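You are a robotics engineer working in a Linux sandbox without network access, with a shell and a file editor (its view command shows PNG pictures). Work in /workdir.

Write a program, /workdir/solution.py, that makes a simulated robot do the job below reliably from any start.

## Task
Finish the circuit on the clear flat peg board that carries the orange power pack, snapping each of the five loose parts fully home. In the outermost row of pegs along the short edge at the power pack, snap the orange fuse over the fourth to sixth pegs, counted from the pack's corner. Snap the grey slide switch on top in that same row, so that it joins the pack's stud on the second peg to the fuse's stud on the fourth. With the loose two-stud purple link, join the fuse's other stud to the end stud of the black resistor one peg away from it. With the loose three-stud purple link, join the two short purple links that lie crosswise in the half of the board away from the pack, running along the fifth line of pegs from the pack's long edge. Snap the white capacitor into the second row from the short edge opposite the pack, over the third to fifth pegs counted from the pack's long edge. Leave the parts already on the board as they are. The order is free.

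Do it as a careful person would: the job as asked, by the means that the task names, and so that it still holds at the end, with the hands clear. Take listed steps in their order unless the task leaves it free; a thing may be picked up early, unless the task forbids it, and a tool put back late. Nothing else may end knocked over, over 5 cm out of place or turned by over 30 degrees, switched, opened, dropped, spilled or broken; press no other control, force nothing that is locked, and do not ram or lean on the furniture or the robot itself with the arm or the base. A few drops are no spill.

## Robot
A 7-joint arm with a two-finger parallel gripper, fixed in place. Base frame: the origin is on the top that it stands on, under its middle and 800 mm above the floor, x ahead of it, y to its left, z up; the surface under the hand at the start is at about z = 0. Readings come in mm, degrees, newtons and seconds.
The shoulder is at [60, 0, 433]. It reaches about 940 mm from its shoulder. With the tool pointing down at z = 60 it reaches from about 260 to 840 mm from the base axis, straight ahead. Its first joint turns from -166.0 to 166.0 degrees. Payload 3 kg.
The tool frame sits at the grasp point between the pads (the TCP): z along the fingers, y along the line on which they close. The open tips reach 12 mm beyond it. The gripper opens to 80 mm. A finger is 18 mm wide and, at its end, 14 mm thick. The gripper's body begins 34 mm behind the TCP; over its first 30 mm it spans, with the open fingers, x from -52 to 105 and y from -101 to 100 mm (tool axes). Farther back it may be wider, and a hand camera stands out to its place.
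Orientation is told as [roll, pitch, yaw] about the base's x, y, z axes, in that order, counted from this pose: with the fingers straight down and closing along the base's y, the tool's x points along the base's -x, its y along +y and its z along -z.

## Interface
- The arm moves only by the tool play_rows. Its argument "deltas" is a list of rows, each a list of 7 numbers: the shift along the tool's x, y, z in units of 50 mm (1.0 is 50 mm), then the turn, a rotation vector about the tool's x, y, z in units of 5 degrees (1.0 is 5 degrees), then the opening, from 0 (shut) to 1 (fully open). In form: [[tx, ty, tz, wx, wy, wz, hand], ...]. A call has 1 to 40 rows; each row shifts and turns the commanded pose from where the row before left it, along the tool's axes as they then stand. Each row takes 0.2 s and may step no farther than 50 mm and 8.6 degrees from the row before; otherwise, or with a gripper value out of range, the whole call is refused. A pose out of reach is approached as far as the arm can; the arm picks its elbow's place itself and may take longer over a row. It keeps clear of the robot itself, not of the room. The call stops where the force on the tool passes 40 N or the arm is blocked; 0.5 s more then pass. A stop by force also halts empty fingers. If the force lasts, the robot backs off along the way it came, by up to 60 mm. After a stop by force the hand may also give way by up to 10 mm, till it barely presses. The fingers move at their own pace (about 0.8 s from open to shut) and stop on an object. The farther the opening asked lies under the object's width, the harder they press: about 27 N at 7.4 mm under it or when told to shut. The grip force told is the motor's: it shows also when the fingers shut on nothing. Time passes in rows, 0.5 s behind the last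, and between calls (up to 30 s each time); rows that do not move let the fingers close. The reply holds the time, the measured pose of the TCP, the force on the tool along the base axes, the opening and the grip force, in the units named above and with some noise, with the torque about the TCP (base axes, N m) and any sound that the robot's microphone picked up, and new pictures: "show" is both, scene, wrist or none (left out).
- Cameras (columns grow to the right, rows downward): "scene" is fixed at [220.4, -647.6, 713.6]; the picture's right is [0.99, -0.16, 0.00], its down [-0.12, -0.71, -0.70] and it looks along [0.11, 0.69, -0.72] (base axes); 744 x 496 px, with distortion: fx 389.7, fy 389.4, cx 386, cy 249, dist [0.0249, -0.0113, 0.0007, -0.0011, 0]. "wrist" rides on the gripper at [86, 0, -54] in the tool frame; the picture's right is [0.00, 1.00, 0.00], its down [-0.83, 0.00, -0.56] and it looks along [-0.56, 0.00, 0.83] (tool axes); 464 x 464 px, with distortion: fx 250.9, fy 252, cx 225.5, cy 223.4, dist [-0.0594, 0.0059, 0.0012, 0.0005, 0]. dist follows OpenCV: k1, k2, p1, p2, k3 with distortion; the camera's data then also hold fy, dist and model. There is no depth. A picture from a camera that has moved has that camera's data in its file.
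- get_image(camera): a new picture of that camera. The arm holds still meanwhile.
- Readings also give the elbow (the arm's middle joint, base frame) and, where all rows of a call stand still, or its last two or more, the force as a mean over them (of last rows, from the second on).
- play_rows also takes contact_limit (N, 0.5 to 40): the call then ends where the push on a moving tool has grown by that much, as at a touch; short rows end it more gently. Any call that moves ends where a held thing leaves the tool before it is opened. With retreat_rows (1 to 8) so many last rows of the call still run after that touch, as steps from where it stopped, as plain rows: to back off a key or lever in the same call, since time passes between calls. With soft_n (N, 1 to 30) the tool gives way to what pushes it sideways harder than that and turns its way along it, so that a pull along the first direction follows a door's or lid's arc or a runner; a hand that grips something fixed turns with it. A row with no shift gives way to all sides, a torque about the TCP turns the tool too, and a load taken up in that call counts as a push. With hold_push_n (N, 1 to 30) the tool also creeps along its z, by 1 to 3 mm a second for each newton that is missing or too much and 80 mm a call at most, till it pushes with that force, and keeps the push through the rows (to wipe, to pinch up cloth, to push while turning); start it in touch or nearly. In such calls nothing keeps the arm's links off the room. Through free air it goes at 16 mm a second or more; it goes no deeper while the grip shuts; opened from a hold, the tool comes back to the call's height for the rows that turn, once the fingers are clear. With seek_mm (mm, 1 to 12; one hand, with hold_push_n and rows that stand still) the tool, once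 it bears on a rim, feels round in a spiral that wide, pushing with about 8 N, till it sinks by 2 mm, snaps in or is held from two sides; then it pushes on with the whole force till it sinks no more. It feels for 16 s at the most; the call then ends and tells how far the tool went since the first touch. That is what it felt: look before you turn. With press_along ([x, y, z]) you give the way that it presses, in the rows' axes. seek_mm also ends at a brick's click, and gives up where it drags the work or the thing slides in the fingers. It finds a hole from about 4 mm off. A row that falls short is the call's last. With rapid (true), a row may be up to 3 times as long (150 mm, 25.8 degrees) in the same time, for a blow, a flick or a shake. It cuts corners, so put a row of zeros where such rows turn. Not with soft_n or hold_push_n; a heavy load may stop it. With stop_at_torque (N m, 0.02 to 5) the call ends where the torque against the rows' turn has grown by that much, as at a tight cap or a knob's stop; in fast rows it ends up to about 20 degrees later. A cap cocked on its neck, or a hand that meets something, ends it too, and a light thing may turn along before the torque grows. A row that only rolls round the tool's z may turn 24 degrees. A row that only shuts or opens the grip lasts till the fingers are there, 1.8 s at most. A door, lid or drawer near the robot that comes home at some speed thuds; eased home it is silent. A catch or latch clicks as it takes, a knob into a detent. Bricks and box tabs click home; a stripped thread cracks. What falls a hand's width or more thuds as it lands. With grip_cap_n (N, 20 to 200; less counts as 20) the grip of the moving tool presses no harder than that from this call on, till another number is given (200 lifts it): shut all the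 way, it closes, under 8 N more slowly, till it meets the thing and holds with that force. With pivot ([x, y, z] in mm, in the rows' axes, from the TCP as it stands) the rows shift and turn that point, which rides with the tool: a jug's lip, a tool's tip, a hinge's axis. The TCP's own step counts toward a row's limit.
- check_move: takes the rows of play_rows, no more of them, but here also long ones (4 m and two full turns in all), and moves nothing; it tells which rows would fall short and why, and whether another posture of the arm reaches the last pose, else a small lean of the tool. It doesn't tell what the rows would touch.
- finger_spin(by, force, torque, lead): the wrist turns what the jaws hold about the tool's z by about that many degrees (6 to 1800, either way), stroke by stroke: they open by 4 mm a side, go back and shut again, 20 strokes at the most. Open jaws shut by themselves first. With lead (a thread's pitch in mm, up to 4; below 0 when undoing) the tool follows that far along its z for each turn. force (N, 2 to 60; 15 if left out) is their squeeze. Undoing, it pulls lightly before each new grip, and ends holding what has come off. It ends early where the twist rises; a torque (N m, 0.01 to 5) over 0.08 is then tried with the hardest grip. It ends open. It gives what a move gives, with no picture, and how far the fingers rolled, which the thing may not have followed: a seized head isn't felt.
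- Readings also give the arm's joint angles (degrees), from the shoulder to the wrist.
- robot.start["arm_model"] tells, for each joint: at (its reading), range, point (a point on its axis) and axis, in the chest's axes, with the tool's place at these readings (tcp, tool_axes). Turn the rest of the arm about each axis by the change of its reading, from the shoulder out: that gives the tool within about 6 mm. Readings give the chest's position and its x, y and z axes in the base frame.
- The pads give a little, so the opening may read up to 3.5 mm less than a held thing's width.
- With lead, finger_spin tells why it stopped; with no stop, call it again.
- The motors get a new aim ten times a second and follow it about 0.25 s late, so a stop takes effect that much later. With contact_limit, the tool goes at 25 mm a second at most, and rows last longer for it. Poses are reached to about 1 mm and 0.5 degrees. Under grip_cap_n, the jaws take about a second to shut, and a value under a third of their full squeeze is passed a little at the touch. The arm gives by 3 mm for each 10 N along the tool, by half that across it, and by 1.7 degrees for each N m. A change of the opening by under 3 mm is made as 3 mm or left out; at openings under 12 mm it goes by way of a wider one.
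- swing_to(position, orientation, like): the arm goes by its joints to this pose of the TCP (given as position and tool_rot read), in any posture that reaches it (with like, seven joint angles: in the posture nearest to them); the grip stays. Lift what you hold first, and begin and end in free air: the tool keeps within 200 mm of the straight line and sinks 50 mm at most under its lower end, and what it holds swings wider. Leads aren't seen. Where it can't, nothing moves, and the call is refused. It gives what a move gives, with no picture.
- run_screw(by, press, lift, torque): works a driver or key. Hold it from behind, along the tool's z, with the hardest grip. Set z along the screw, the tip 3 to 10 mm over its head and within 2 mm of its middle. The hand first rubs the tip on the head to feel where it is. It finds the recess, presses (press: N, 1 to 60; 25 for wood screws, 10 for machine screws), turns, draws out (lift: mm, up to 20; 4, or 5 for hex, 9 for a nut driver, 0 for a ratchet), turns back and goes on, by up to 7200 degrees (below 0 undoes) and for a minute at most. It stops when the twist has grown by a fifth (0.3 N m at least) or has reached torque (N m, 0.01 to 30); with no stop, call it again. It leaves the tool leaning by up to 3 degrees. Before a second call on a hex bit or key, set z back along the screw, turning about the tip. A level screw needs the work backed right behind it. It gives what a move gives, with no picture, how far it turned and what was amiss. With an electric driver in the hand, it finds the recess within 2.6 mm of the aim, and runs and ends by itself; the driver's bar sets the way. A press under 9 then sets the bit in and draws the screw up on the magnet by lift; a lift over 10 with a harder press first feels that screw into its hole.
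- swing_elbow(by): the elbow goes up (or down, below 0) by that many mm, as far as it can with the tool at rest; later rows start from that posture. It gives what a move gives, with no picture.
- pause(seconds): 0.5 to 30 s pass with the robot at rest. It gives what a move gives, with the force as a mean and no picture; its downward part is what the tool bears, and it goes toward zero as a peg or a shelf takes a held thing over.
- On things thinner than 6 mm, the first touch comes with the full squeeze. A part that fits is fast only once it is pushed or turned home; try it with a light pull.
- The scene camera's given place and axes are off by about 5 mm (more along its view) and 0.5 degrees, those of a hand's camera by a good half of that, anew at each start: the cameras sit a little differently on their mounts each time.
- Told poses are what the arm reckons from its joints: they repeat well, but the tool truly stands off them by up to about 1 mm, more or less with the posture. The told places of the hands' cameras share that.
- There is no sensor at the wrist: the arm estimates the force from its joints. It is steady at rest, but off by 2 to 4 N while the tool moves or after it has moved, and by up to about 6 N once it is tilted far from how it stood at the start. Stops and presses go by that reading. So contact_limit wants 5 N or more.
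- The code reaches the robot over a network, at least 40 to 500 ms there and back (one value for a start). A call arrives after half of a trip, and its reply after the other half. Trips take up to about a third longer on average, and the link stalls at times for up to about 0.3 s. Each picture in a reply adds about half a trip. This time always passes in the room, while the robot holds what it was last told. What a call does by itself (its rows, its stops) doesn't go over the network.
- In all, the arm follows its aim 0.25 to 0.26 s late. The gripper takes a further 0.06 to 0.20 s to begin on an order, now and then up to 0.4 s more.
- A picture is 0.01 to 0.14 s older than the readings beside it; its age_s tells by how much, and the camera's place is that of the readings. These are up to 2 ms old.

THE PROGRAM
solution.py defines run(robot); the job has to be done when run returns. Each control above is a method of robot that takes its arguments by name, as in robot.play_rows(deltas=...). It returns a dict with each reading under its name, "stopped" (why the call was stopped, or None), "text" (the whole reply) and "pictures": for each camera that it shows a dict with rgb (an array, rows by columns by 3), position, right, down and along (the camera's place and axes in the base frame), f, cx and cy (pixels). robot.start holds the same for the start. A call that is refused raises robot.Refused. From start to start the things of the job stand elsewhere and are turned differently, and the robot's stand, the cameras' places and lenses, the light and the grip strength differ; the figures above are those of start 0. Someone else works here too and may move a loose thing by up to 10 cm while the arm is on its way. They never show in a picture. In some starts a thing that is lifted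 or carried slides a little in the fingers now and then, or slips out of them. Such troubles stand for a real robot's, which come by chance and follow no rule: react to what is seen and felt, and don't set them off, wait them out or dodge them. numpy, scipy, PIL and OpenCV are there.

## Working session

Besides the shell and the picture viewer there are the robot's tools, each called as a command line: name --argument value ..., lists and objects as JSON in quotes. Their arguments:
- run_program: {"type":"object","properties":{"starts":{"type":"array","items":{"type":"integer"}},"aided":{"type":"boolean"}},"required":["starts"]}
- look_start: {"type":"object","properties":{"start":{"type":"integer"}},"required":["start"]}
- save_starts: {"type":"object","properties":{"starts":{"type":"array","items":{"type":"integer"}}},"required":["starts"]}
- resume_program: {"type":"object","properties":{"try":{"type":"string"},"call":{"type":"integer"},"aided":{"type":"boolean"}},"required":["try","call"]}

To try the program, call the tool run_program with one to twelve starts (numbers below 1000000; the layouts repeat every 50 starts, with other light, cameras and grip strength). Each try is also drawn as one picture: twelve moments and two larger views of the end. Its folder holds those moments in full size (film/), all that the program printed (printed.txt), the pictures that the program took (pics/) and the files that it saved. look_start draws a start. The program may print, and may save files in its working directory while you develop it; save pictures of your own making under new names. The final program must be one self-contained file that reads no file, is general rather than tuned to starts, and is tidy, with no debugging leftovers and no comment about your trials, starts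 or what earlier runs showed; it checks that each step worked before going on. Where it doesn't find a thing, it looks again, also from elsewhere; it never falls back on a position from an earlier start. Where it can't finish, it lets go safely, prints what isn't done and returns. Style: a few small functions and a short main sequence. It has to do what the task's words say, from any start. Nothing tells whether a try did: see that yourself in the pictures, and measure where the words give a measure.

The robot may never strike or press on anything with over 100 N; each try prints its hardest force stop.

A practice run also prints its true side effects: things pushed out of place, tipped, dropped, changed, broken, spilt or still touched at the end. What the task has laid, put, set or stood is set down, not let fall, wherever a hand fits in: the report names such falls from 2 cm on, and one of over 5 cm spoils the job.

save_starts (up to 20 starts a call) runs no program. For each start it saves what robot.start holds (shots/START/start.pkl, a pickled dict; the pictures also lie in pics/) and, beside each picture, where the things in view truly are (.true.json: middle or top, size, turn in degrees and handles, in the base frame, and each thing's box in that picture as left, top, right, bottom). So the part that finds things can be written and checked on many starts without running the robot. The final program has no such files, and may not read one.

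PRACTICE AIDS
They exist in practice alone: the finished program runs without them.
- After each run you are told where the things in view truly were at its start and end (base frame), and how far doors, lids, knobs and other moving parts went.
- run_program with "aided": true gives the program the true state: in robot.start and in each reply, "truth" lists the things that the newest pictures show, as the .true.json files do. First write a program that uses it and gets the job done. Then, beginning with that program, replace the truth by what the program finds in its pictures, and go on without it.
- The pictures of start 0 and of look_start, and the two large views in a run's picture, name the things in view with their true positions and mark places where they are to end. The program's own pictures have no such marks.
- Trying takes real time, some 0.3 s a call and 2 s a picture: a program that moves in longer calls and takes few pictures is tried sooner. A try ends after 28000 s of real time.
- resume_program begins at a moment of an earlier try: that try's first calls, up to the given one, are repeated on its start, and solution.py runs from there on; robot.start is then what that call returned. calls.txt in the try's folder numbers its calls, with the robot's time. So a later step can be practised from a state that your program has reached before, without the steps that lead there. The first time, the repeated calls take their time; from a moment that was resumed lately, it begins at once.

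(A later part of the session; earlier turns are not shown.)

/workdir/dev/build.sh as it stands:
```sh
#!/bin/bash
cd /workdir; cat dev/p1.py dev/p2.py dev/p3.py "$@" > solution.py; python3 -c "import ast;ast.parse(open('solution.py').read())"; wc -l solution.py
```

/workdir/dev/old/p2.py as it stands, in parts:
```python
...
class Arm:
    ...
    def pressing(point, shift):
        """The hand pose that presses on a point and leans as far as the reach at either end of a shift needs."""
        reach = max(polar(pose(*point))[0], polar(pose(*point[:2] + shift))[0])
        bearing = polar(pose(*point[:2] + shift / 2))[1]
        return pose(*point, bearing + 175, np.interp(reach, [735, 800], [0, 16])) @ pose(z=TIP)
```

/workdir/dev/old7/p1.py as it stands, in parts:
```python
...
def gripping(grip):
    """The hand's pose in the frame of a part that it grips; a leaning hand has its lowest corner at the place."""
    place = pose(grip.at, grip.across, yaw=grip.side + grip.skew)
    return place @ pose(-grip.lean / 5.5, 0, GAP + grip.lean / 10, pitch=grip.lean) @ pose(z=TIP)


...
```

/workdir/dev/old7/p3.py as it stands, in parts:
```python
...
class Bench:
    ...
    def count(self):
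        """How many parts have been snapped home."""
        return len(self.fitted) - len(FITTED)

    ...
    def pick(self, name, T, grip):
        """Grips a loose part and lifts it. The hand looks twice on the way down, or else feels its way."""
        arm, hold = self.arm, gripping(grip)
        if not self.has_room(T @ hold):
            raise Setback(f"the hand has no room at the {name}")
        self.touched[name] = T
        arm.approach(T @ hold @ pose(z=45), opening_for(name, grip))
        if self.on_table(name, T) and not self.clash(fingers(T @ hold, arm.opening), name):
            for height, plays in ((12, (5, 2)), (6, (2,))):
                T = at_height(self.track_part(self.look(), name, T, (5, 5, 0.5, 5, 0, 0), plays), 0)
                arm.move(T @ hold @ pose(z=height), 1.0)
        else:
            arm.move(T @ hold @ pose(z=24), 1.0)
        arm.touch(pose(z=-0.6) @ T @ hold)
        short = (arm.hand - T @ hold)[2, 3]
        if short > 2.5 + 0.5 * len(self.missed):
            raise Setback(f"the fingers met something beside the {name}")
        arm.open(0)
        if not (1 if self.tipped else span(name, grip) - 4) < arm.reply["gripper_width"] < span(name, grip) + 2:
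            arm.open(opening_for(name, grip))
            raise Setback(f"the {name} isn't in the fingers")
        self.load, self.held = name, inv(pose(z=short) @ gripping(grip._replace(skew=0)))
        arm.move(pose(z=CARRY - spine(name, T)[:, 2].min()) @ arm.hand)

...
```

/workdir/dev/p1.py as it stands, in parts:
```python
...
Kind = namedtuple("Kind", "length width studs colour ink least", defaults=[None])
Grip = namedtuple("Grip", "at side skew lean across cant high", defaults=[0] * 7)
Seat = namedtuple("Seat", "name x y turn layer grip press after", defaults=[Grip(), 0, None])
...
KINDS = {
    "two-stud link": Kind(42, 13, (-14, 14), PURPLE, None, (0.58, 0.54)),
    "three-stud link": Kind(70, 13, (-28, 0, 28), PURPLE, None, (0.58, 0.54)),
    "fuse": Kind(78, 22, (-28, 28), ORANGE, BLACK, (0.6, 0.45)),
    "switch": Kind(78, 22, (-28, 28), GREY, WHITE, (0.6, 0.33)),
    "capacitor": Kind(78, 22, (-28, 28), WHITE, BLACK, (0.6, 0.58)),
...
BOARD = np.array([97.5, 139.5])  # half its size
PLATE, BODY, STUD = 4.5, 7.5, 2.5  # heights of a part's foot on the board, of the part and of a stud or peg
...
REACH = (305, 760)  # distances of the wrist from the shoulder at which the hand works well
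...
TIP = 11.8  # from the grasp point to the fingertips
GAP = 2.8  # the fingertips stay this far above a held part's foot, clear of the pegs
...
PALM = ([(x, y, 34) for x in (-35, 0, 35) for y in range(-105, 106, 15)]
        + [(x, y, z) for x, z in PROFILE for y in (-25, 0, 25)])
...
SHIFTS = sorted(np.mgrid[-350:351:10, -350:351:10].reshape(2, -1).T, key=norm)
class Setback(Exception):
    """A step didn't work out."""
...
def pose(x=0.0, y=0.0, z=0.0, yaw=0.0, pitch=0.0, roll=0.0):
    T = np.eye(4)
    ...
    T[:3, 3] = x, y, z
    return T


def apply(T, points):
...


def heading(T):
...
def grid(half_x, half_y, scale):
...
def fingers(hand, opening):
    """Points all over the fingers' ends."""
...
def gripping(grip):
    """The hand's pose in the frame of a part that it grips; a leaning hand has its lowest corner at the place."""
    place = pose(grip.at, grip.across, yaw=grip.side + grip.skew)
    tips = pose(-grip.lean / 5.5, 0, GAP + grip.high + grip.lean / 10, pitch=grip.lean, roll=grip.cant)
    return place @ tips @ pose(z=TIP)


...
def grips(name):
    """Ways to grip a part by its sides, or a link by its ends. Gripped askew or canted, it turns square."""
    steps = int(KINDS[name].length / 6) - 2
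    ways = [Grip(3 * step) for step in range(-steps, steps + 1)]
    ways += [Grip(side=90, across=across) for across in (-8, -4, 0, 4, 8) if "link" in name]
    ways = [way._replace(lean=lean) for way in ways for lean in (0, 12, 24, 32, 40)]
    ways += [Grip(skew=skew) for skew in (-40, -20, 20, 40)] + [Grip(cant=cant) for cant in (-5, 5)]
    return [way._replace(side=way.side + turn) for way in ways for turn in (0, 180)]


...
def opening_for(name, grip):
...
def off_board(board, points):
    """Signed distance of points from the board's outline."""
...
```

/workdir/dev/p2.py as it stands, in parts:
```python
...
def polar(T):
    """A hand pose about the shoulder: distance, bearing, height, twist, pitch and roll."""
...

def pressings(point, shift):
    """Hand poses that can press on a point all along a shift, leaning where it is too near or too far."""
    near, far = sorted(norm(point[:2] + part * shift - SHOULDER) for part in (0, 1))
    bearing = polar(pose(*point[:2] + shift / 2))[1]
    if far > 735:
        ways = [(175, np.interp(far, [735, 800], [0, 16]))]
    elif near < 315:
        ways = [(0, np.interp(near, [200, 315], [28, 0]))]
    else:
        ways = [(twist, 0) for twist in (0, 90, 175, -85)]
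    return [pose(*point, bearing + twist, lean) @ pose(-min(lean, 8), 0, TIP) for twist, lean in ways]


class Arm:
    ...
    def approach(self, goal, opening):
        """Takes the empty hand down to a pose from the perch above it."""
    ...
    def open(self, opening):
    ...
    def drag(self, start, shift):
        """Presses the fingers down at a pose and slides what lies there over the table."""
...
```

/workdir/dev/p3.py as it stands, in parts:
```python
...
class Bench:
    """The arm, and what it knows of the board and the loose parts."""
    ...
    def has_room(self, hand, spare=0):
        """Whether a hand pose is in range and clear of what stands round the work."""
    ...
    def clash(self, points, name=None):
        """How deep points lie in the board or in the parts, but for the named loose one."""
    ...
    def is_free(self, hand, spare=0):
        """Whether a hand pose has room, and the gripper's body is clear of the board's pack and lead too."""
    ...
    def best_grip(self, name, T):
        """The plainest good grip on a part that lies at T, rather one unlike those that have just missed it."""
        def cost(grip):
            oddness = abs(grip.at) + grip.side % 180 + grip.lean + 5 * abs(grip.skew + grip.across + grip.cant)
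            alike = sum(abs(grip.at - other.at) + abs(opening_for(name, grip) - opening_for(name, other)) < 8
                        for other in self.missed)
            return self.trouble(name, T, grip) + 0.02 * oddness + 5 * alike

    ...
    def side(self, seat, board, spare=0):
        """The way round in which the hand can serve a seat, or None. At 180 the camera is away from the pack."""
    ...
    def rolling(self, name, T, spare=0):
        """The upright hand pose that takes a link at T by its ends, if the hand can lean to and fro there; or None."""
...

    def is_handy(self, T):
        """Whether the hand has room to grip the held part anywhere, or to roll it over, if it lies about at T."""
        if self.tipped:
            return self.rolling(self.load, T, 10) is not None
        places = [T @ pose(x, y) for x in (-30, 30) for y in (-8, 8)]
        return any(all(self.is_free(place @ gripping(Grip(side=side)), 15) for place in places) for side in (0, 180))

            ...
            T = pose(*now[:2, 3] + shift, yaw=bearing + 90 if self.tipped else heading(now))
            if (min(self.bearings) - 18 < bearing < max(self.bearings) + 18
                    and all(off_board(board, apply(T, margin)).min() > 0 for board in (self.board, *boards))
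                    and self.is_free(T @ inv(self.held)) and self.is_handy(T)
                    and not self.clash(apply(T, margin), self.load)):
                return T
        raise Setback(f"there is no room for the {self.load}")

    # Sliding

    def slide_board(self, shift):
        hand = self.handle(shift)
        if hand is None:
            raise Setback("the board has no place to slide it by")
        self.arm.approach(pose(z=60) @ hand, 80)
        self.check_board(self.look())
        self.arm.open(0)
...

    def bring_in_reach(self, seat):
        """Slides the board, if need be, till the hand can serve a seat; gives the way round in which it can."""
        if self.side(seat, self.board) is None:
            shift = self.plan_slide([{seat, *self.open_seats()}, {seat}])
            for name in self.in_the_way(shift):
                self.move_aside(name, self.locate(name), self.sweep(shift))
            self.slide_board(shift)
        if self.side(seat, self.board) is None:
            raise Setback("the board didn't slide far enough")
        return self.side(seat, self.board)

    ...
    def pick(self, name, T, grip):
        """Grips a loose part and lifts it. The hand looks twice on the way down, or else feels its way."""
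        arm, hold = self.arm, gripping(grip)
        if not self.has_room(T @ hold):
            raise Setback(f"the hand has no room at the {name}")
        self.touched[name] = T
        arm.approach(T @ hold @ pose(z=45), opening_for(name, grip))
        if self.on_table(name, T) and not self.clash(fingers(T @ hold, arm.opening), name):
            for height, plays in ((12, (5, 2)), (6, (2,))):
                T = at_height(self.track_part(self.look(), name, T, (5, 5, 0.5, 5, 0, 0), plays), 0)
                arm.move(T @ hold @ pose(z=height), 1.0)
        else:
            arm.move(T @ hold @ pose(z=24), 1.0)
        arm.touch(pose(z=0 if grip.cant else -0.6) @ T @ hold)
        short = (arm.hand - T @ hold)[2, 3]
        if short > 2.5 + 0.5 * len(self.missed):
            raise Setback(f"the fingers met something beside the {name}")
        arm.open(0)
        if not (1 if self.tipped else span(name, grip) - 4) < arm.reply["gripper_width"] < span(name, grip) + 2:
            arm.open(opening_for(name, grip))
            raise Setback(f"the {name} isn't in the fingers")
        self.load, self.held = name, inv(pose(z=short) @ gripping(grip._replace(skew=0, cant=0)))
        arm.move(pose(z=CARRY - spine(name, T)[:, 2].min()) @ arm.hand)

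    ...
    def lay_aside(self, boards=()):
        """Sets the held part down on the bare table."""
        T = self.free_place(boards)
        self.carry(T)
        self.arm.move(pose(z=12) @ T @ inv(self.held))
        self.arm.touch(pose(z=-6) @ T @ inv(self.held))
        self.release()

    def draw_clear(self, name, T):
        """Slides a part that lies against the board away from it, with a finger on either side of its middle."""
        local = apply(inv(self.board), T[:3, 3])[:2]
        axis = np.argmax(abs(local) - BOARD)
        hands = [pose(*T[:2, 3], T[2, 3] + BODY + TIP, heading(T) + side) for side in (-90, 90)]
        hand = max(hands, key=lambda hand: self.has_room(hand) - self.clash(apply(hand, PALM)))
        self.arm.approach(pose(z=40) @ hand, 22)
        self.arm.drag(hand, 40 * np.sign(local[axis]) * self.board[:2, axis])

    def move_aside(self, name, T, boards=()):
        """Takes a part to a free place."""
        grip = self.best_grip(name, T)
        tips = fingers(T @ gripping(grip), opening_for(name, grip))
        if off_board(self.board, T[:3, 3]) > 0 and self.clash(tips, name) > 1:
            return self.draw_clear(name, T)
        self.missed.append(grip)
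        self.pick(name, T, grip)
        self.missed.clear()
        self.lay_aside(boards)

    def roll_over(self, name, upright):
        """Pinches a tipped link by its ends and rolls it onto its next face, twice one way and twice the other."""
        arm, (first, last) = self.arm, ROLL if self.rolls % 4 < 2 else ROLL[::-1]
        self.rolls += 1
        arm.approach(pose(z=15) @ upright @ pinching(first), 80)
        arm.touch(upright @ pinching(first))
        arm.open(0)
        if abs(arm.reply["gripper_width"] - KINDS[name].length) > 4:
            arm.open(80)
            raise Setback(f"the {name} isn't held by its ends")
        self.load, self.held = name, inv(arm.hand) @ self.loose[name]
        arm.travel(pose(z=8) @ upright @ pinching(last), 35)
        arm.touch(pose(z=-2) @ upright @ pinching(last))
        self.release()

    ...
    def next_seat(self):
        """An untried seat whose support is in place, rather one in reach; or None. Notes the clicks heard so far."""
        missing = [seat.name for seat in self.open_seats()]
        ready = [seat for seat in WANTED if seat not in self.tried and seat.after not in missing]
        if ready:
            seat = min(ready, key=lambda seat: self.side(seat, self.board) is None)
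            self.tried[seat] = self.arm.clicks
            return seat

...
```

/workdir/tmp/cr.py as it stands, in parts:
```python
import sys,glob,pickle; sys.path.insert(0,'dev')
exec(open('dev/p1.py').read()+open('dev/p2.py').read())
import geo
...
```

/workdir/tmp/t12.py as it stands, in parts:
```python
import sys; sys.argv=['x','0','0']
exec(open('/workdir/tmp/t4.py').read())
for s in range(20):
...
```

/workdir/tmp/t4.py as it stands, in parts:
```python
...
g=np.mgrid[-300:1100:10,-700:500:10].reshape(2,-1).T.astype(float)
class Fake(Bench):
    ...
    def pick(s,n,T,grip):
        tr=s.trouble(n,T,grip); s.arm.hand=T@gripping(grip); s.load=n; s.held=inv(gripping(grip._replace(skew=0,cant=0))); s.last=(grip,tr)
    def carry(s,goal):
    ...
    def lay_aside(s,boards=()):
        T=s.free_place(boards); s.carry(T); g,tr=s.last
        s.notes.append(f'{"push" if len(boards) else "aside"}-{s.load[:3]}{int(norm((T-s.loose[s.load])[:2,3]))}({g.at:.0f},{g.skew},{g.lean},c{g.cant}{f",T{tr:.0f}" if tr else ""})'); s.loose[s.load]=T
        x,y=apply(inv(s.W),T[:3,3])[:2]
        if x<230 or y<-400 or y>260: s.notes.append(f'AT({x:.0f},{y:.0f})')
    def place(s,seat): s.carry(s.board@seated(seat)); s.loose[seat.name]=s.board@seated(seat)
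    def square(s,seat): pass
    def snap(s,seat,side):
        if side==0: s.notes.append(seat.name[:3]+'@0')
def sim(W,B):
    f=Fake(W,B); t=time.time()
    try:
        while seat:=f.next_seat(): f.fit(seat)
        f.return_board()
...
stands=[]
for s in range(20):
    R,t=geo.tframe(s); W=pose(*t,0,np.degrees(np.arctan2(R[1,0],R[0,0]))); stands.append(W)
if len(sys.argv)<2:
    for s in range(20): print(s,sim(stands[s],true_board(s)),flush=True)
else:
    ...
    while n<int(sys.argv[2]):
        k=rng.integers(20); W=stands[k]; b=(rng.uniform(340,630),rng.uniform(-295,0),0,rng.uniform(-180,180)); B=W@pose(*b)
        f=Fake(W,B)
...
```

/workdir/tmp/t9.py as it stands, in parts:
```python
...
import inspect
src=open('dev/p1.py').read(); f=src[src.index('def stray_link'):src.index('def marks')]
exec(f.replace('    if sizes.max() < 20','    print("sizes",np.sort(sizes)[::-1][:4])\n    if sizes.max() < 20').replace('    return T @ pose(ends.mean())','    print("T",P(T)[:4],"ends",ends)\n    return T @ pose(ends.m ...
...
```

```bash
cd /workdir; mkdir -p dev/old9; cp dev/p[123].py dev/old9/; python3 - <<'E'
def sub(f,a,b):
    s=open(f).read(); assert s.count(a)==1,(f,a,s.count(a)); open(f,'w').write(s.replace(a,b))
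p1,p2,p3='dev/p1.py','dev/p2.py','dev/p3.py'
s=open(p3).read()
a=s.index('    def is_handy(self, T):'); b=s.index('    # Sliding')
s=s[:a]+'''    def is_handy(self, name, T):
        """Whether the hand has room to grip a part anywhere, or to roll it over, if it lies about at T."""
        if self.tipped:
            return self.rolling(name, T, 10) is not None
        places = [T @ pose(x, y) for x in (-30, 30) for y in (-8, 8)]
        return any(all(self.is_free(place @ gripping(Grip(side=side)), 15) for place in places) for side in (0, 180))

    def free_place(self, name, now, boards, can_get_to):
        """The nearest handy place for a part with bare table all round, clear of the given boards too."""
        margin = grid(KINDS[name].length / 2 + 35, 45, 0.1).reshape(-1, 3)
        for shift in SHIFTS:
            bearing = polar(pose(*shift) @ now)[1]
            T = pose(*now[:2, 3] + shift, yaw=bearing + 90 if self.tipped else heading(now))
            if (min(self.bearings) - 18 < bearing < max(self.bearings) + 18
                    and all(off_board(board, apply(T, margin)).min() > 0 for board in (self.board, *boards))
                    and self.is_handy(name, T) and not self.clash(apply(T, margin), name) and can_get_to(T)):
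                return T
        raise Setback(f"there is no room for the {name}")

    def is_clear_way(self, name, T, goal):
        """Whether a part can slide straight from T to a goal without meeting anything."""
        body = grid(KINDS[name].length / 2 + 8, KINDS[name].width / 2 + 8, 0.2).reshape(-1, 3)
        return not self.clash(np.linspace(apply(T, body), apply(goal, body), 20).reshape(-1, 3), name)

'''+s[b:]
a=s.index('    def draw_clear(self, name, T):'); b=s.index('    def roll_over(')
s=s[:a]+'''    def carry_off(self, name, T, grip, boards):
        self.missed.append(grip)
        self.pick(name, T, grip)
        self.missed.clear()
        self.lay_aside(boards)

    def move_aside(self, name, T, boards=()):
        """Takes a part to a free place. If it lies too far off or against the board to be gripped, it is slid."""
        grip = self.best_grip(name, T)
        tips = fingers(T @ gripping(grip), opening_for(name, grip))
        if polar(T)[0] > REACH[1] - 15 and not self.has_room(T @ gripping(grip)):
            goal = self.free_place(name, T, boards, lambda goal: self.is_clear_way(name, T, goal))
            self.slide_part(name, T, (goal - T)[:2, 3])
        elif off_board(self.board, T[:3, 3]) > 0 and self.clash(tips, name) > 1:
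            local = apply(inv(self.board), T[:3, 3])[:2]
            axis = np.argmax(abs(local) - BOARD)
            self.slide_part(name, T, 40 * np.sign(local[axis]) * self.board[:2, axis])
        else:
            self.missed.append(grip)
            self.pick(name, T, grip)
            self.missed.clear()
            self.lay_aside(boards)

'''+s[b:]
a=s.index('    def carry_off('); b=s.index('    def move_aside(')
s=s[:a]+s[b:]
open(p3,'w').write(s)
sub(p3,'''        T = self.free_place(boards)
''','''        T = self.free_place(self.load, self.arm.hand @ self.held, boards, lambda T: self.is_free(T @ inv(self.held)))
''')
sub(p3,'''    def bring_in_reach(self, seat):''','''    def slide_part(self, name, T, shift):
        """Slides a loose part, with a finger on either side of its middle. The hand leans no more than it must."""
        hands = [pressing(apply(T, (0, 0, BODY)), heading(T) + side, lean) for lean in (0, 12, 24, 36) for side in (-90, 90)]
        hand = max(hands, key=lambda hand: self.has_room(hand) - self.clash(apply(hand, PALM)))
        self.arm.approach(pose(z=40) @ hand, 22)
        self.arm.drag(hand, shift)
        self.loose[name] = pose(*shift) @ T

    def bring_in_reach(self, seat):''')
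sub(p2,'''def pressings(point, shift):''','''def pressing(point, yaw, lean):
    """The pose of a leaning hand whose fingertips have their lowest edge at a point."""
    return pose(*point, yaw, lean) @ pose(-min(lean, 8), 0, TIP)


def pressings(point, shift):''')
sub(p2,'''    return [pose(*point, bearing + twist, lean) @ pose(-min(lean, 8), 0, TIP) for twist, lean in ways]''','''    return [pressing(point, bearing + twist, lean) for twist, lean in ways]''')
t='tmp/t4.py'
sub(t,"T=s.free_place(boards);","T=s.free_place(s.load,s.arm.hand@s.held,boards,lambda T:s.is_free(T@inv(s.held)));")
sub(t,"    def square(s,seat): pass\n","""    def square(s,seat): pass
    def slide_part(s,n,T,shift):
        s.arm.approach=lambda *a:None
        s.arm.drag=lambda h,sh: s.notes.append(f'DRAW-{n[:3]}{sh.round()}/l{polar(h)[4]:.0f}/tw{polar(h)[3]:.0f}'+'FAIL'*(not(s.has_room(h) and s.has_room(pose(*sh)@h))))
        Bench.slide_part(s,n,T,shift)
        x,y=apply(inv(s.W),s.loose[n][:3,3])[:2]; s.notes.append(f'at({x:.0f},{y:.0f})')
""")
sub(t,"for s in range(20):\n    R,t","for s in range(25):\n    R,t")
sub(t,"for s in range(20): print","for s in range(25): print")
sub(t,"k=rng.integers(20); W=stands[k];","k=(rng.choice([-200,-250,-300]),rng.choice([300,350]),0,rng.choice([-45,-90])) if len(sys.argv)>3 else rng.integers(25); W=inv(pose(*k)) if len(sys.argv)>3 else stands[k];")
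E
python3 tmp/t4.py 2>&1 | tail -25 | cut -c1-200; python3 tmp/t4.py 1 60 far 2>&1 | sed 's/np.int64//g' | cut -c1-230
```

```text
0 aside-two130(3,0,24,c0) aside-thr178(0,0,32,c0) (1s)
1 B50/l0/o69 B50/l0/o69 (1s)
2 aside-two78(0,0,12,c0) aside-thr136(0,0,32,c0) B70/l0/o69 B70/l0/o69 (1s)
3 push-cap72(0,0,0,c5) B80/l0/o91 B80/l0/o91 (1s)
4 B206/l10/o93 B206/l10/o93 (1s)
5 cap@0 B166/l0/o56 fus@0 swi@0 B166/l0/o56 (1s)
6 aside-cap113(0,0,0,c-5) AT(530,280) B166/l14/o71 B166/l14/o71 (2s)
7 B117/l4/o63 aside-thr120(0,0,24,c0) B117/l4/o63 (1s)
8 B148/l1/o56 B148/l1/o56 (1s)
9 aside-two130(3,0,24,c0) aside-thr136(0,0,32,c0) thr@0 (1s)
10 aside-two111(0,0,24,c0) aside-thr120(0,0,32,c0) (1s)
11 B136/l0/o91 B136/l0/o91 (1s)
12 aside-thr170(0,0,32,c0) B70/l0/o56 aside-two108(0,0,24,c0) B70/l0/o56 (2s)
13 thr@0 (0s)
14 push-thr133(0,0,0,c0) AT(199,63) B160/l8/o90 aside-cap42(0,0,0,c-5) B160/l8/o90 (1s)
15 aside-two111(0,0,24,c0) aside-thr120(0,0,32,c0) (1s)
16 aside-thr58(0,0,12,c0) (0s)
17 aside-two113(0,0,24,c0) aside-thr215(0,0,32,c0) (1s)
18 B70/l0/o91 B70/l0/o91 (0s)
19 aside-two108(0,0,24,c0) aside-thr169(0,0,32,c0) (1s)
20 cap@0 B130/l0/o56 fus@0 swi@0 B130/l0/o56 (1s)
21 fus@0 swi@0 aside-thr120(0,0,24,c0) (0s)
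22 push-thr125(0,0,0,c0) AT(160,10) B169/l4/o82 DRAW-cap[  0. -80.]/l24/tw185 at(480,170) B169/l4/o82 (2s)
23 aside-two108(0,0,24,c0) two@0 aside-thr148(0,0,32,c0) thr@0 (1s)
24 aside-thr140(0,0,32,c0) B60/l0/o56 aside-two108(0,0,24,c0) B60/l0/o56 (1s)
((-250), (300), 0, (-45)) [483.  -8.   0. -77.] two@0 push-thr136(0,0,0,c0) AT(206,70) B145/l0/o69 aside-cap42(0,0,0,c-5) aside-thr67(0,0,0,c0) AT(185,134) thr@0 B145/l0/o69 (2s)
((-200), (300), 0, (-90)) [ 485. -170.    0.   27.] aside-cap113(0,0,0,c-5) AT(530,280) cap@0 push-thr141(0,0,0,c0) AT(170,50) B213/l2/o68 fus@0 swi@0 B213/l2/o68 (3s)
((-250), (300), 0, (-90)) [ 483. -141.    0.   -8.] push-thr162(0,0,0,c0) AT(110,-20) B213/l0/o95 fus@0 swi@0 DRAW-cap[  0. -80.]/l24/tw185 at(480,170) B213/l0/o95 (2s)
((-200), (300), 0, (-90)) [ 387. -165.    0.  -22.] aside-cap113(0,0,0,c-5) AT(530,280) B76/l0/o63 fus@0 swi@0 B76/l0/o63 (2s)
((-300), (300), 0, (-90)) [ 397. -154.    0.  -41.] push-thr128(0,0,0,c0) AT(170,30) B131/l0/o82 DRAW-fus[-120.  -50.]/l12/tw185 at(430,290) DRAW-cap[   0. -130.]/l36/tw185 at(430,170) B131/l0/o82 (3s)
((-200), (350), 0, (-90)) [ 386. -214.    0.  -29.] push-thr125(0,0,0,c0) AT(160,10) B128/l0/o63 fus@0 swi@0 aside-cap39(0,0,0,c-5) B128/l0/o63 (2s)
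((-250), (300), 0, (-45)) [ 346. -210.    0.  101.] aside-cap120(0,0,0,c-5) AT(518,283) B104/l0/o56 B104/l0/o56 (2s)
((-200), (300), 0, (-45)) [ 495. -166.    0.   35.] cap@0 push-thr130(0,0,0,c0) AT(171,35) B200/l0/o56 B200/l0/o56 (2s)
((-250), (350), 0, (-45)) [ 378. -199.    0.  160.] push-thr107(0,0,0,c0) AT(171,-8) B90/l0/o91 DRAW-cap[-40. -30.]/l12/tw190 at(511,177) B90/l0/o91 (2s)
((-250), (350), 0, (-90)) [ 400. -167.    0.  134.] push-thr122(0,0,0,c0) AT(170,20) B136/l0/o84 DRAW-cap[  0. -90.]/l24/tw188 at(470,170) B136/l0/o84 (2s)
((-200), (300), 0, (-90)) [ 494. -164.    0.   29.] aside-cap113(0,0,0,c-5) AT(530,280) cap@0 push-thr141(0,0,0,c0) AT(170,50) B230/l3/o67 fus@0 B230/l3/o67 (3s)
((-300), (300), 0, (-45)) [467. -57.   0. -96.] two@0 push-thr130(0,0,0,c0) AT(221,-170) B152/l16/o76 DRAW-cap[-70. -60.]/l24/tw186 at(468,177) B152/l16/o76 (1s)
((-250), (300), 0, (-45)) [ 447. -207.    0.  -41.] push-thr70(0,0,0,c0) AT(221,-1) B130/l0/o82 aside-cap42(0,0,0,c-5) aside-thr36(0,0,0,c0) AT(213,35) B130/l0/o82 (2s)
((-200), (300), 0, (-45)) [ 574. -116.    0. -103.] two@0 push-thr84(0,0,0,c0) AT(185,-50) B186/l15/o107 B186/l15/o107 (1s)
((-200), (300), 0, (-90)) [ 413. -211.    0.   87.] aside-cap113(0,0,0,c-5) AT(530,280) B156/l11/o78 B156/l11/o78 (2s)
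((-200), (300), 0, (-90)) [ 445. -229.    0. -139.] push-thr128(0,0,0,c0) AT(190,50) B162/l12/o91 aside-cap29(0,0,0,c-5) B162/l12/o91 (1s)
((-250), (350), 0, (-45)) [475. -94.   0. -96.] two@0 push-thr152(0,0,0,c0) AT(122,-15) B152/l14/o75 DRAW-cap[-40. -30.]/l12/tw190 at(511,177) thr@0 B152/l14/o75 (1s)
((-250), (300), 0, (-45)) [ 428. -159.    0.  108.] aside-cap120(0,0,0,c-5) AT(518,283) B139/l0/o56 B139/l0/o56 (2s)
((-250), (350), 0, (-45)) [501. -78.   0.  67.] DRAW-cap[-110.   50.]/l12/tw190 at(518,283) push-thr90(0,0,0,c0) AT(213,-121) push-two141(0,0,0,c0) B206/l13/o68 B206/l13/o68 (3s)
((-200), (300), 0, (-90)) [ 378. -185.    0.  -25.] aside-cap113(0,0,0,c-5) AT(530,280) B70/l0/o56 fus@0 swi@0 B70/l0/o56 (2s)
((-300), (300), 0, (-90)) [ 371. -247.    0.   71.] FAIL there is no room for the capacitor (7s)
((-300), (350), 0, (-45)) [459. -75.   0.  12.] push-thr197(0,0,0,c0) push-two121(0,0,0,c0) AT(171,141) B228/l0/o79 fus@0 swi@0 DRAW-cap[-80. -60.]/l24/tw190 at(461,184) cap@0 B228/l0/o79 (3s)
```

```bash
cd /workdir; python3 - <<'E'
def sub(f,a,b):
    s=open(f).read(); assert s.count(a)==1,(f,a,s.count(a)); open(f,'w').write(s.replace(a,b))
p1,p2,p3='dev/p1.py','dev/p2.py','dev/p3.py'
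sub(p3,'''        """An untried seat whose support is in place, rather one in reach; or None. Notes the clicks heard so far."""
''','''        """An untried seat whose support is in place, rather one that is in reach and whose part is too; or None."""
''')
sub(p3,'''            seat = min(ready, key=lambda seat: self.side(seat, self.board) is None)
''','''            seat = min(ready, key=lambda seat: (max(polar(self.loose.get(seat.name, self.board))[0], REACH[1]),
                                                self.side(seat, self.board) is None))
''')
sub(p1,'''"at side skew lean across cant high", defaults=[0] * 7)''','''"at side skew lean across high", defaults=[0] * 6)''')
sub(p1,''', pitch=grip.lean, roll=grip.cant)''',''', pitch=grip.lean)''')
sub(p1,'''Gripped askew or canted, it turns square."""''','''Gripped askew, it turns square as they shut."""''')
sub(p1,''' + [Grip(cant=cant) for cant in (-5, 5)]''','')
sub(p3,'''5 * abs(grip.skew + grip.across + grip.cant)''','''5 * abs(grip.skew + grip.across)''')
sub(p3,'''pose(z=0 if grip.cant else -0.6)''','''pose(z=-0.6)''')
sub(p3,'''grip._replace(skew=0, cant=0)''','''grip._replace(skew=0)''')
sub(p1,'''    tips = pose(-grip.lean / 5.5, 0, GAP + grip.high + grip.lean / 10, pitch=grip.lean)
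    return place @ tips @ pose(z=TIP)
''','''    return place @ pose(-grip.lean / 5.5, 0, GAP + grip.high + grip.lean / 10, pitch=grip.lean) @ pose(z=TIP)
''')
sub(p1,'''Gripped askew, it turns square as they shut."""''','''Gripped askew, it turns square in the fingers."""''')
t='tmp/t4.py'
sub(t,",cant=0","")
sub(t,",c{g.cant}","")
E
grep -n cant dev/p?.py dev/dbg.py; python3 tmp/t4.py 2>&1 | tail -25 | cut -c1-200 | grep -E "DRAW|FAIL|DARK"; python3 tmp/t4.py 1 90 far 2>&1 | sed 's/np.int64//g' | cut -c1-230 | grep -E "FAIL|DARK|B.*B.*B|DRAW.*DRAW|at\(...,[23]"
```

```text
3 DRAW-cap[-70.  20.]/l12/tw7FAIL at(525,234) B80/l0/o91 B80/l0/o91 (1s)
6 B166/l14/o71 DRAW-cap[  0. -40.]/l12/tw189 at(520,170) B166/l14/o71 (2s)
14 push-thr133(0,0,0) AT(199,63) B160/l8/o90 DRAW-cap[-30. -30.]/l12/tw186 at(518,170) B160/l8/o90 (1s)
22 push-thr125(0,0,0) AT(160,10) B169/l4/o82 DRAW-cap[  0. -80.]/l24/tw185 at(480,170) B169/l4/o82 (2s)
((-300), (300), 0, (-90)) [ 397. -154.    0.  -41.] push-thr128(0,0,0) AT(170,30) B131/l0/o82 DRAW-fus[-120.  -50.]/l12/tw185 at(430,290) DRAW-cap[   0. -130.]/l36/tw185 at(430,170) B131/l0/o82 (3s)
((-250), (300), 0, (-45)) [539. -40.   0. 129.] push-thr110(0,0,0) AT(185,21) DRAW-cap[-110.   50.]/l12/tw186 at(518,283) B210/l0/o91 B210/l0/o91 (3s)
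```

```bash
cd /workdir; cp dev/old9/p1.py dev/p1.py; python3 - <<'E'
def sub(f,a,b):
    s=open(f).read(); assert s.count(a)==1,(f,a,s.count(a)); open(f,'w').write(s.replace(a,b))
p1,p2,p3='dev/p1.py','dev/p2.py','dev/p3.py'
sub(p3,'''5 * abs(grip.skew + grip.across)''','''5 * abs(grip.skew + grip.across + grip.cant)''')
sub(p3,'''pose(z=-0.6)''','''pose(z=0 if grip.cant else -0.6)''')
sub(p3,'''grip._replace(skew=0)''','''grip._replace(skew=0, cant=0)''')
sub(p3,'''        hands = [pressing(apply(T, (0, 0, BODY)), heading(T) + side, lean) for lean in (0, 12, 24, 36) for side in (-90, 90)]
        hand = max(hands, key=lambda hand: self.has_room(hand) - self.clash(apply(hand, PALM)))
''','''        top = apply(T, (0, 0, BODY))
        hands = [pressing(top, heading(T) + side, lean) for lean in (0, 12, 24, 36) for side in (-90, 90)]
        hand = max(hands, key=lambda hand: (self.has_room(hand), -self.clash(apply(hand, PALM))))
''')
t='tmp/t4.py'
sub(t,"skew=0","skew=0,cant=0")
sub(t,"{g.lean}","{g.lean},c{g.cant}")
E
python3 tmp/t4.py 2>&1 | tail -25 | cut -c1-200 | grep -E "DRAW|FAIL|DARK|c-?5"; python3 tmp/t4.py 2 120 far 2>&1 | sed 's/np.int64//g' | cut -c1-230 | grep -E "FAIL|DARK|B.*B.*B|DRAW.*DRAW|at\(...,[23]"; dev/build.sh dev/dbg.py
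```

```text
3 push-cap72(0,0,0,c5) B80/l0/o91 B80/l0/o91 (1s)
6 B166/l14/o71 aside-cap39(0,0,0,c-5) B166/l14/o71 (2s)
14 push-thr133(0,0,0,c0) AT(199,63) B160/l8/o90 aside-cap42(0,0,0,c-5) B160/l8/o90 (2s)
22 push-thr125(0,0,0,c0) AT(160,10) B169/l4/o82 DRAW-cap[  0. -80.]/l24/tw185 at(480,170) B169/l4/o82 (2s)
((-250), (300), 0, (-90)) [ 440.  -87.    0. -164.] push-thr98(0,0,0,c0) AT(180,-90) B102/l0/o91 DRAW-cap[-30. -80.]/l24/tw185 at(480,200) B102/l0/o91 (1s)
((-300), (350), 0, (-90)) [ 394. -163.    0.  128.] push-thr148(0,0,0,c0) AT(170,60) B192/l2/o89 DRAW-fus[-120.  -50.]/l12/tw189 at(430,290) DRAW-cap[ -50. -130.]/l36/tw188 at(430,220) B192/l2/o89 (4s)
((-250), (350), 0, (-90)) [504. -39.   0. -93.] two@0 push-thr102(0,0,0,c0) AT(220,-140) B183/l16/o107 thr@0 DRAW-cap[-50. -80.]/l24/tw188 at(480,220) B183/l16/o107 (1s)
1314 solution.py
```

run_program --starts '[72,122,106]' --aided true

```text
start 72: the program ran to its end; ended at 977 s after 545 calls; force stops 8, the hardest at 40 N; side effects: none; picture: runs/069_start72/film.png
truly, at the start (base frame, mm): circuit board middle [555.0, 654.0, 4.0], turned 61.0 degrees; slide switch module middle [130.0, 650.0, 5.0], turned 0.0 degrees; fuse module middle [130.0, 730.0, 5.0], turned 0.0 degrees; short link middle [230.0, 520.0, 5.0], turned 0.0 degrees; capacitor module middle [130.0, 810.0, 6.0], turned 0.0 degrees
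truly, at the end (base frame, mm): circuit board middle [558.0, 652.0, 4.0], turned 51.0 degrees; jack plug middle [568.0, 541.0, 35.0], turned 51.0 degrees; tapped resistor middle [530.0, 639.0, 10.0], turned 51.0 degrees; short link middle [563.0, 612.0, 17.0], turned 51.0 degrees; lead middle [584.0, 509.0, 43.0]; upper medium link middle [543.0, 700.0, 17.0], turned -128.0 degrees; short link middle [556.0, 671.0, 10.0], turned 51.0 degrees; lower medium link middle [574.0, 604.0, 10.0], turned 51.0 degrees; short link middle [587.0, 575.0, 10.0], turned 51.0 degrees; power pack middle [592.0, 536.0, 16.0], turned 51.0 degrees; short link middle [530.0, 728.0, 10.0], turned 51.0 degrees; tapped resistor middle [582.0, 704.0, 10.0], turned 51.0 degrees; short link middle [615.0, 678.0, 17.0], turned 51.0 degrees; main switch middle [638.0, 549.0, 25.0], slid to 0.0 (shut 0.0, open 6.0); short link middle [642.0, 621.0, 17.0], turned 51.0 degrees; tapped resistor middle [631.0, 630.0, 10.0], turned 51.0 degrees
truly, parts that move: main switch slides from 0 (shut) to 6 (open) mm: 0 at the start, 0 to 0 on the way, 0 at the end; fan turns from 0 (shut) to 360 (open) degrees: -0 at the start, -0 to -0 on the way, -0 at the end; fan key slides from 0 (shut) to 3 (open) mm: -0 at the start, -0 to -0 on the way, -0 at the end; dimmer knob turns from 0 (shut) to 270 (open) degrees: 0 at the start, 0 to 0 on the way, 0 at the end; lamp switch slides from 0 (shut) to 6 (open) mm: -0 at the start, -0 to -0 on the way, -0 at the end
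# 344 Setback: the capacitor can't be brought to hand
# 353 Setback: there is no room for the capacitor
# 444 Setback: the capacitor can't be brought to hand
# 453 Setback: there is no room for the capacitor
# 483 Setback: a pose is out of reach
# 493 Setback: there is no room for the capacitor
# 501 Setback: a pose is out of reach
# 511 Setback: there is no room for the capacitor
# 527 Setback: the board isn't back in its place
Fitted: the fuse.
Fitted: the switch.
Not done: the capacitor isn't snapped home.
Fitted: the two-stud link.
Fitted: the three-stud link.

start 122: the program ran to its end; ended at 684 s after 393 calls; force stops 5, the hardest at 40 N; side effects: none; picture: runs/069_start122/film.png
truly, at the start (base frame, mm): circuit board middle [555.0, 654.0, 4.0], turned 61.0 degrees; slide switch module middle [130.0, 650.0, 5.0], turned 0.0 degrees; short link middle [230.0, 520.0, 5.0], turned 0.0 degrees; fuse module middle [130.0, 730.0, 5.0], turned 0.0 degrees
truly, at the end (base frame, mm): circuit board middle [557.0, 652.0, 4.0], turned 59.0 degrees; jack plug middle [581.0, 543.0, 35.0], turned 59.0 degrees; tapped resistor middle [531.0, 635.0, 10.0], turned 59.0 degrees; short link middle [567.0, 613.0, 17.0], turned 59.0 degrees; capacitor module middle [474.0, 703.0, 10.0], turned 59.0 degrees; upper medium link middle [536.0, 698.0, 17.0], turned -121.0 degrees; lead middle [601.0, 514.0, 43.0]; short link middle [553.0, 671.0, 10.0], turned 59.0 degrees; lower medium link middle [579.0, 606.0, 10.0], turned 59.0 degrees; short link middle [519.0, 724.0, 10.0], turned 59.0 degrees; short link middle [595.0, 580.0, 10.0], turned 59.0 degrees; power pack middle [605.0, 541.0, 16.0], turned 59.0 degrees; tapped resistor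 middle [574.0, 707.0, 10.0], turned 59.0 degrees; short link middle [610.0, 685.0, 17.0], turned 59.0 degrees; main switch middle [649.0, 560.0, 25.0], slid to 0.0 (shut 0.0, open 6.0); short link middle [644.0, 632.0, 17.0], turned 59.0 degrees
truly, parts that move: main switch slides from 0 (shut) to 6 (open) mm: 0 at the start, 0 to 0 on the way, 0 at the end
# 315 Setback: the capacitor can't be brought to hand
# 375 Setback: the board isn't back in its place
Fitted: the fuse.
Fitted: the switch.
Fitted: the capacitor.
Fitted: the two-stud link.
Fitted: the three-stud link.

start 106: the program ran to its end; ended at 423 s after 291 calls; force stops 0; side effects: none; picture: runs/069_start106/film.png
truly, at the start (base frame, mm): circuit board middle [585.0, 567.0, 4.0], turned 174.0 degrees; short link middle [280.0, 470.0, 5.0], turned 0.0 degrees; upper medium link middle [400.0, 470.0, 5.0], turned 0.0 degrees; main switch middle [177.0, 600.0, 12.0], slid to 0.0 (shut 0.0, open 6.0); slide switch module middle [180.0, 600.0, 5.0], turned 0.0 degrees; short link middle [536.0, 502.0, 10.0], turned 174.0 degrees; fuse module middle [180.0, 680.0, 5.0], turned 0.0 degrees; tapped resistor middle [528.0, 559.0, 10.0], turned 174.0 degrees; short link middle [532.0, 601.0, 17.0], turned 174.0 degrees; short link middle [570.0, 555.0, 10.0], turned 174.0 degrees; resistor module middle [537.0, 643.0, 10.0], turned 174.0 degrees; capacitor module middle [180.0, 760.0, 6.0], turned 0.0 degrees; tapped resistor middle [611.0, 550.0, 10.0], turned 174.0 degrees; tapped resistor middle [565.0, 640.0, 10.0], turned 174.0 degrees; short link middle [566.0, 654.0, 17.0], turned 174.0 degrees
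truly, at the end (base frame, mm): circuit board middle [586.0, 570.0, 4.0], turned 174.0 degrees; upper medium link middle [553.0, 532.0, 17.0], turned -7.0 degrees; capacitor module middle [575.0, 473.0, 10.0], turned 173.0 degrees; tapped resistor middle [612.0, 553.0, 10.0], turned 174.0 degrees; short link middle [536.0, 505.0, 10.0], turned 174.0 degrees; short link middle [570.0, 558.0, 10.0], turned 174.0 degrees; short link middle [617.0, 595.0, 17.0], turned 174.0 degrees; tapped resistor middle [529.0, 563.0, 10.0], turned 174.0 degrees; short link middle [533.0, 604.0, 17.0], turned 174.0 degrees; jack plug middle [674.0, 638.0, 35.0], turned 174.0 degrees; lower medium link middle [618.0, 609.0, 10.0], turned 174.0 degrees; short link middle [635.0, 635.0, 10.0], turned 174.0 degrees; lead middle [693.0, 668.0, 43.0]; tapped resistor middle [566.0, 643.0, 10.0], turned 174.0 degrees; short link middle [567.0, 657.0, 17.0], turned 174.0 degrees; resistor module middle [538.0, 646.0, 10.0], turned 174.0 degrees
truly, parts that move: main switch slides from 0 (shut) to 6 (open) mm: 0 at the start, 0 to 0 on the way, 0 at the end
Fitted: the fuse.
Fitted: the switch.
Fitted: the capacitor.
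Fitted: the two-stud link.
Fitted: the three-stud link.
```

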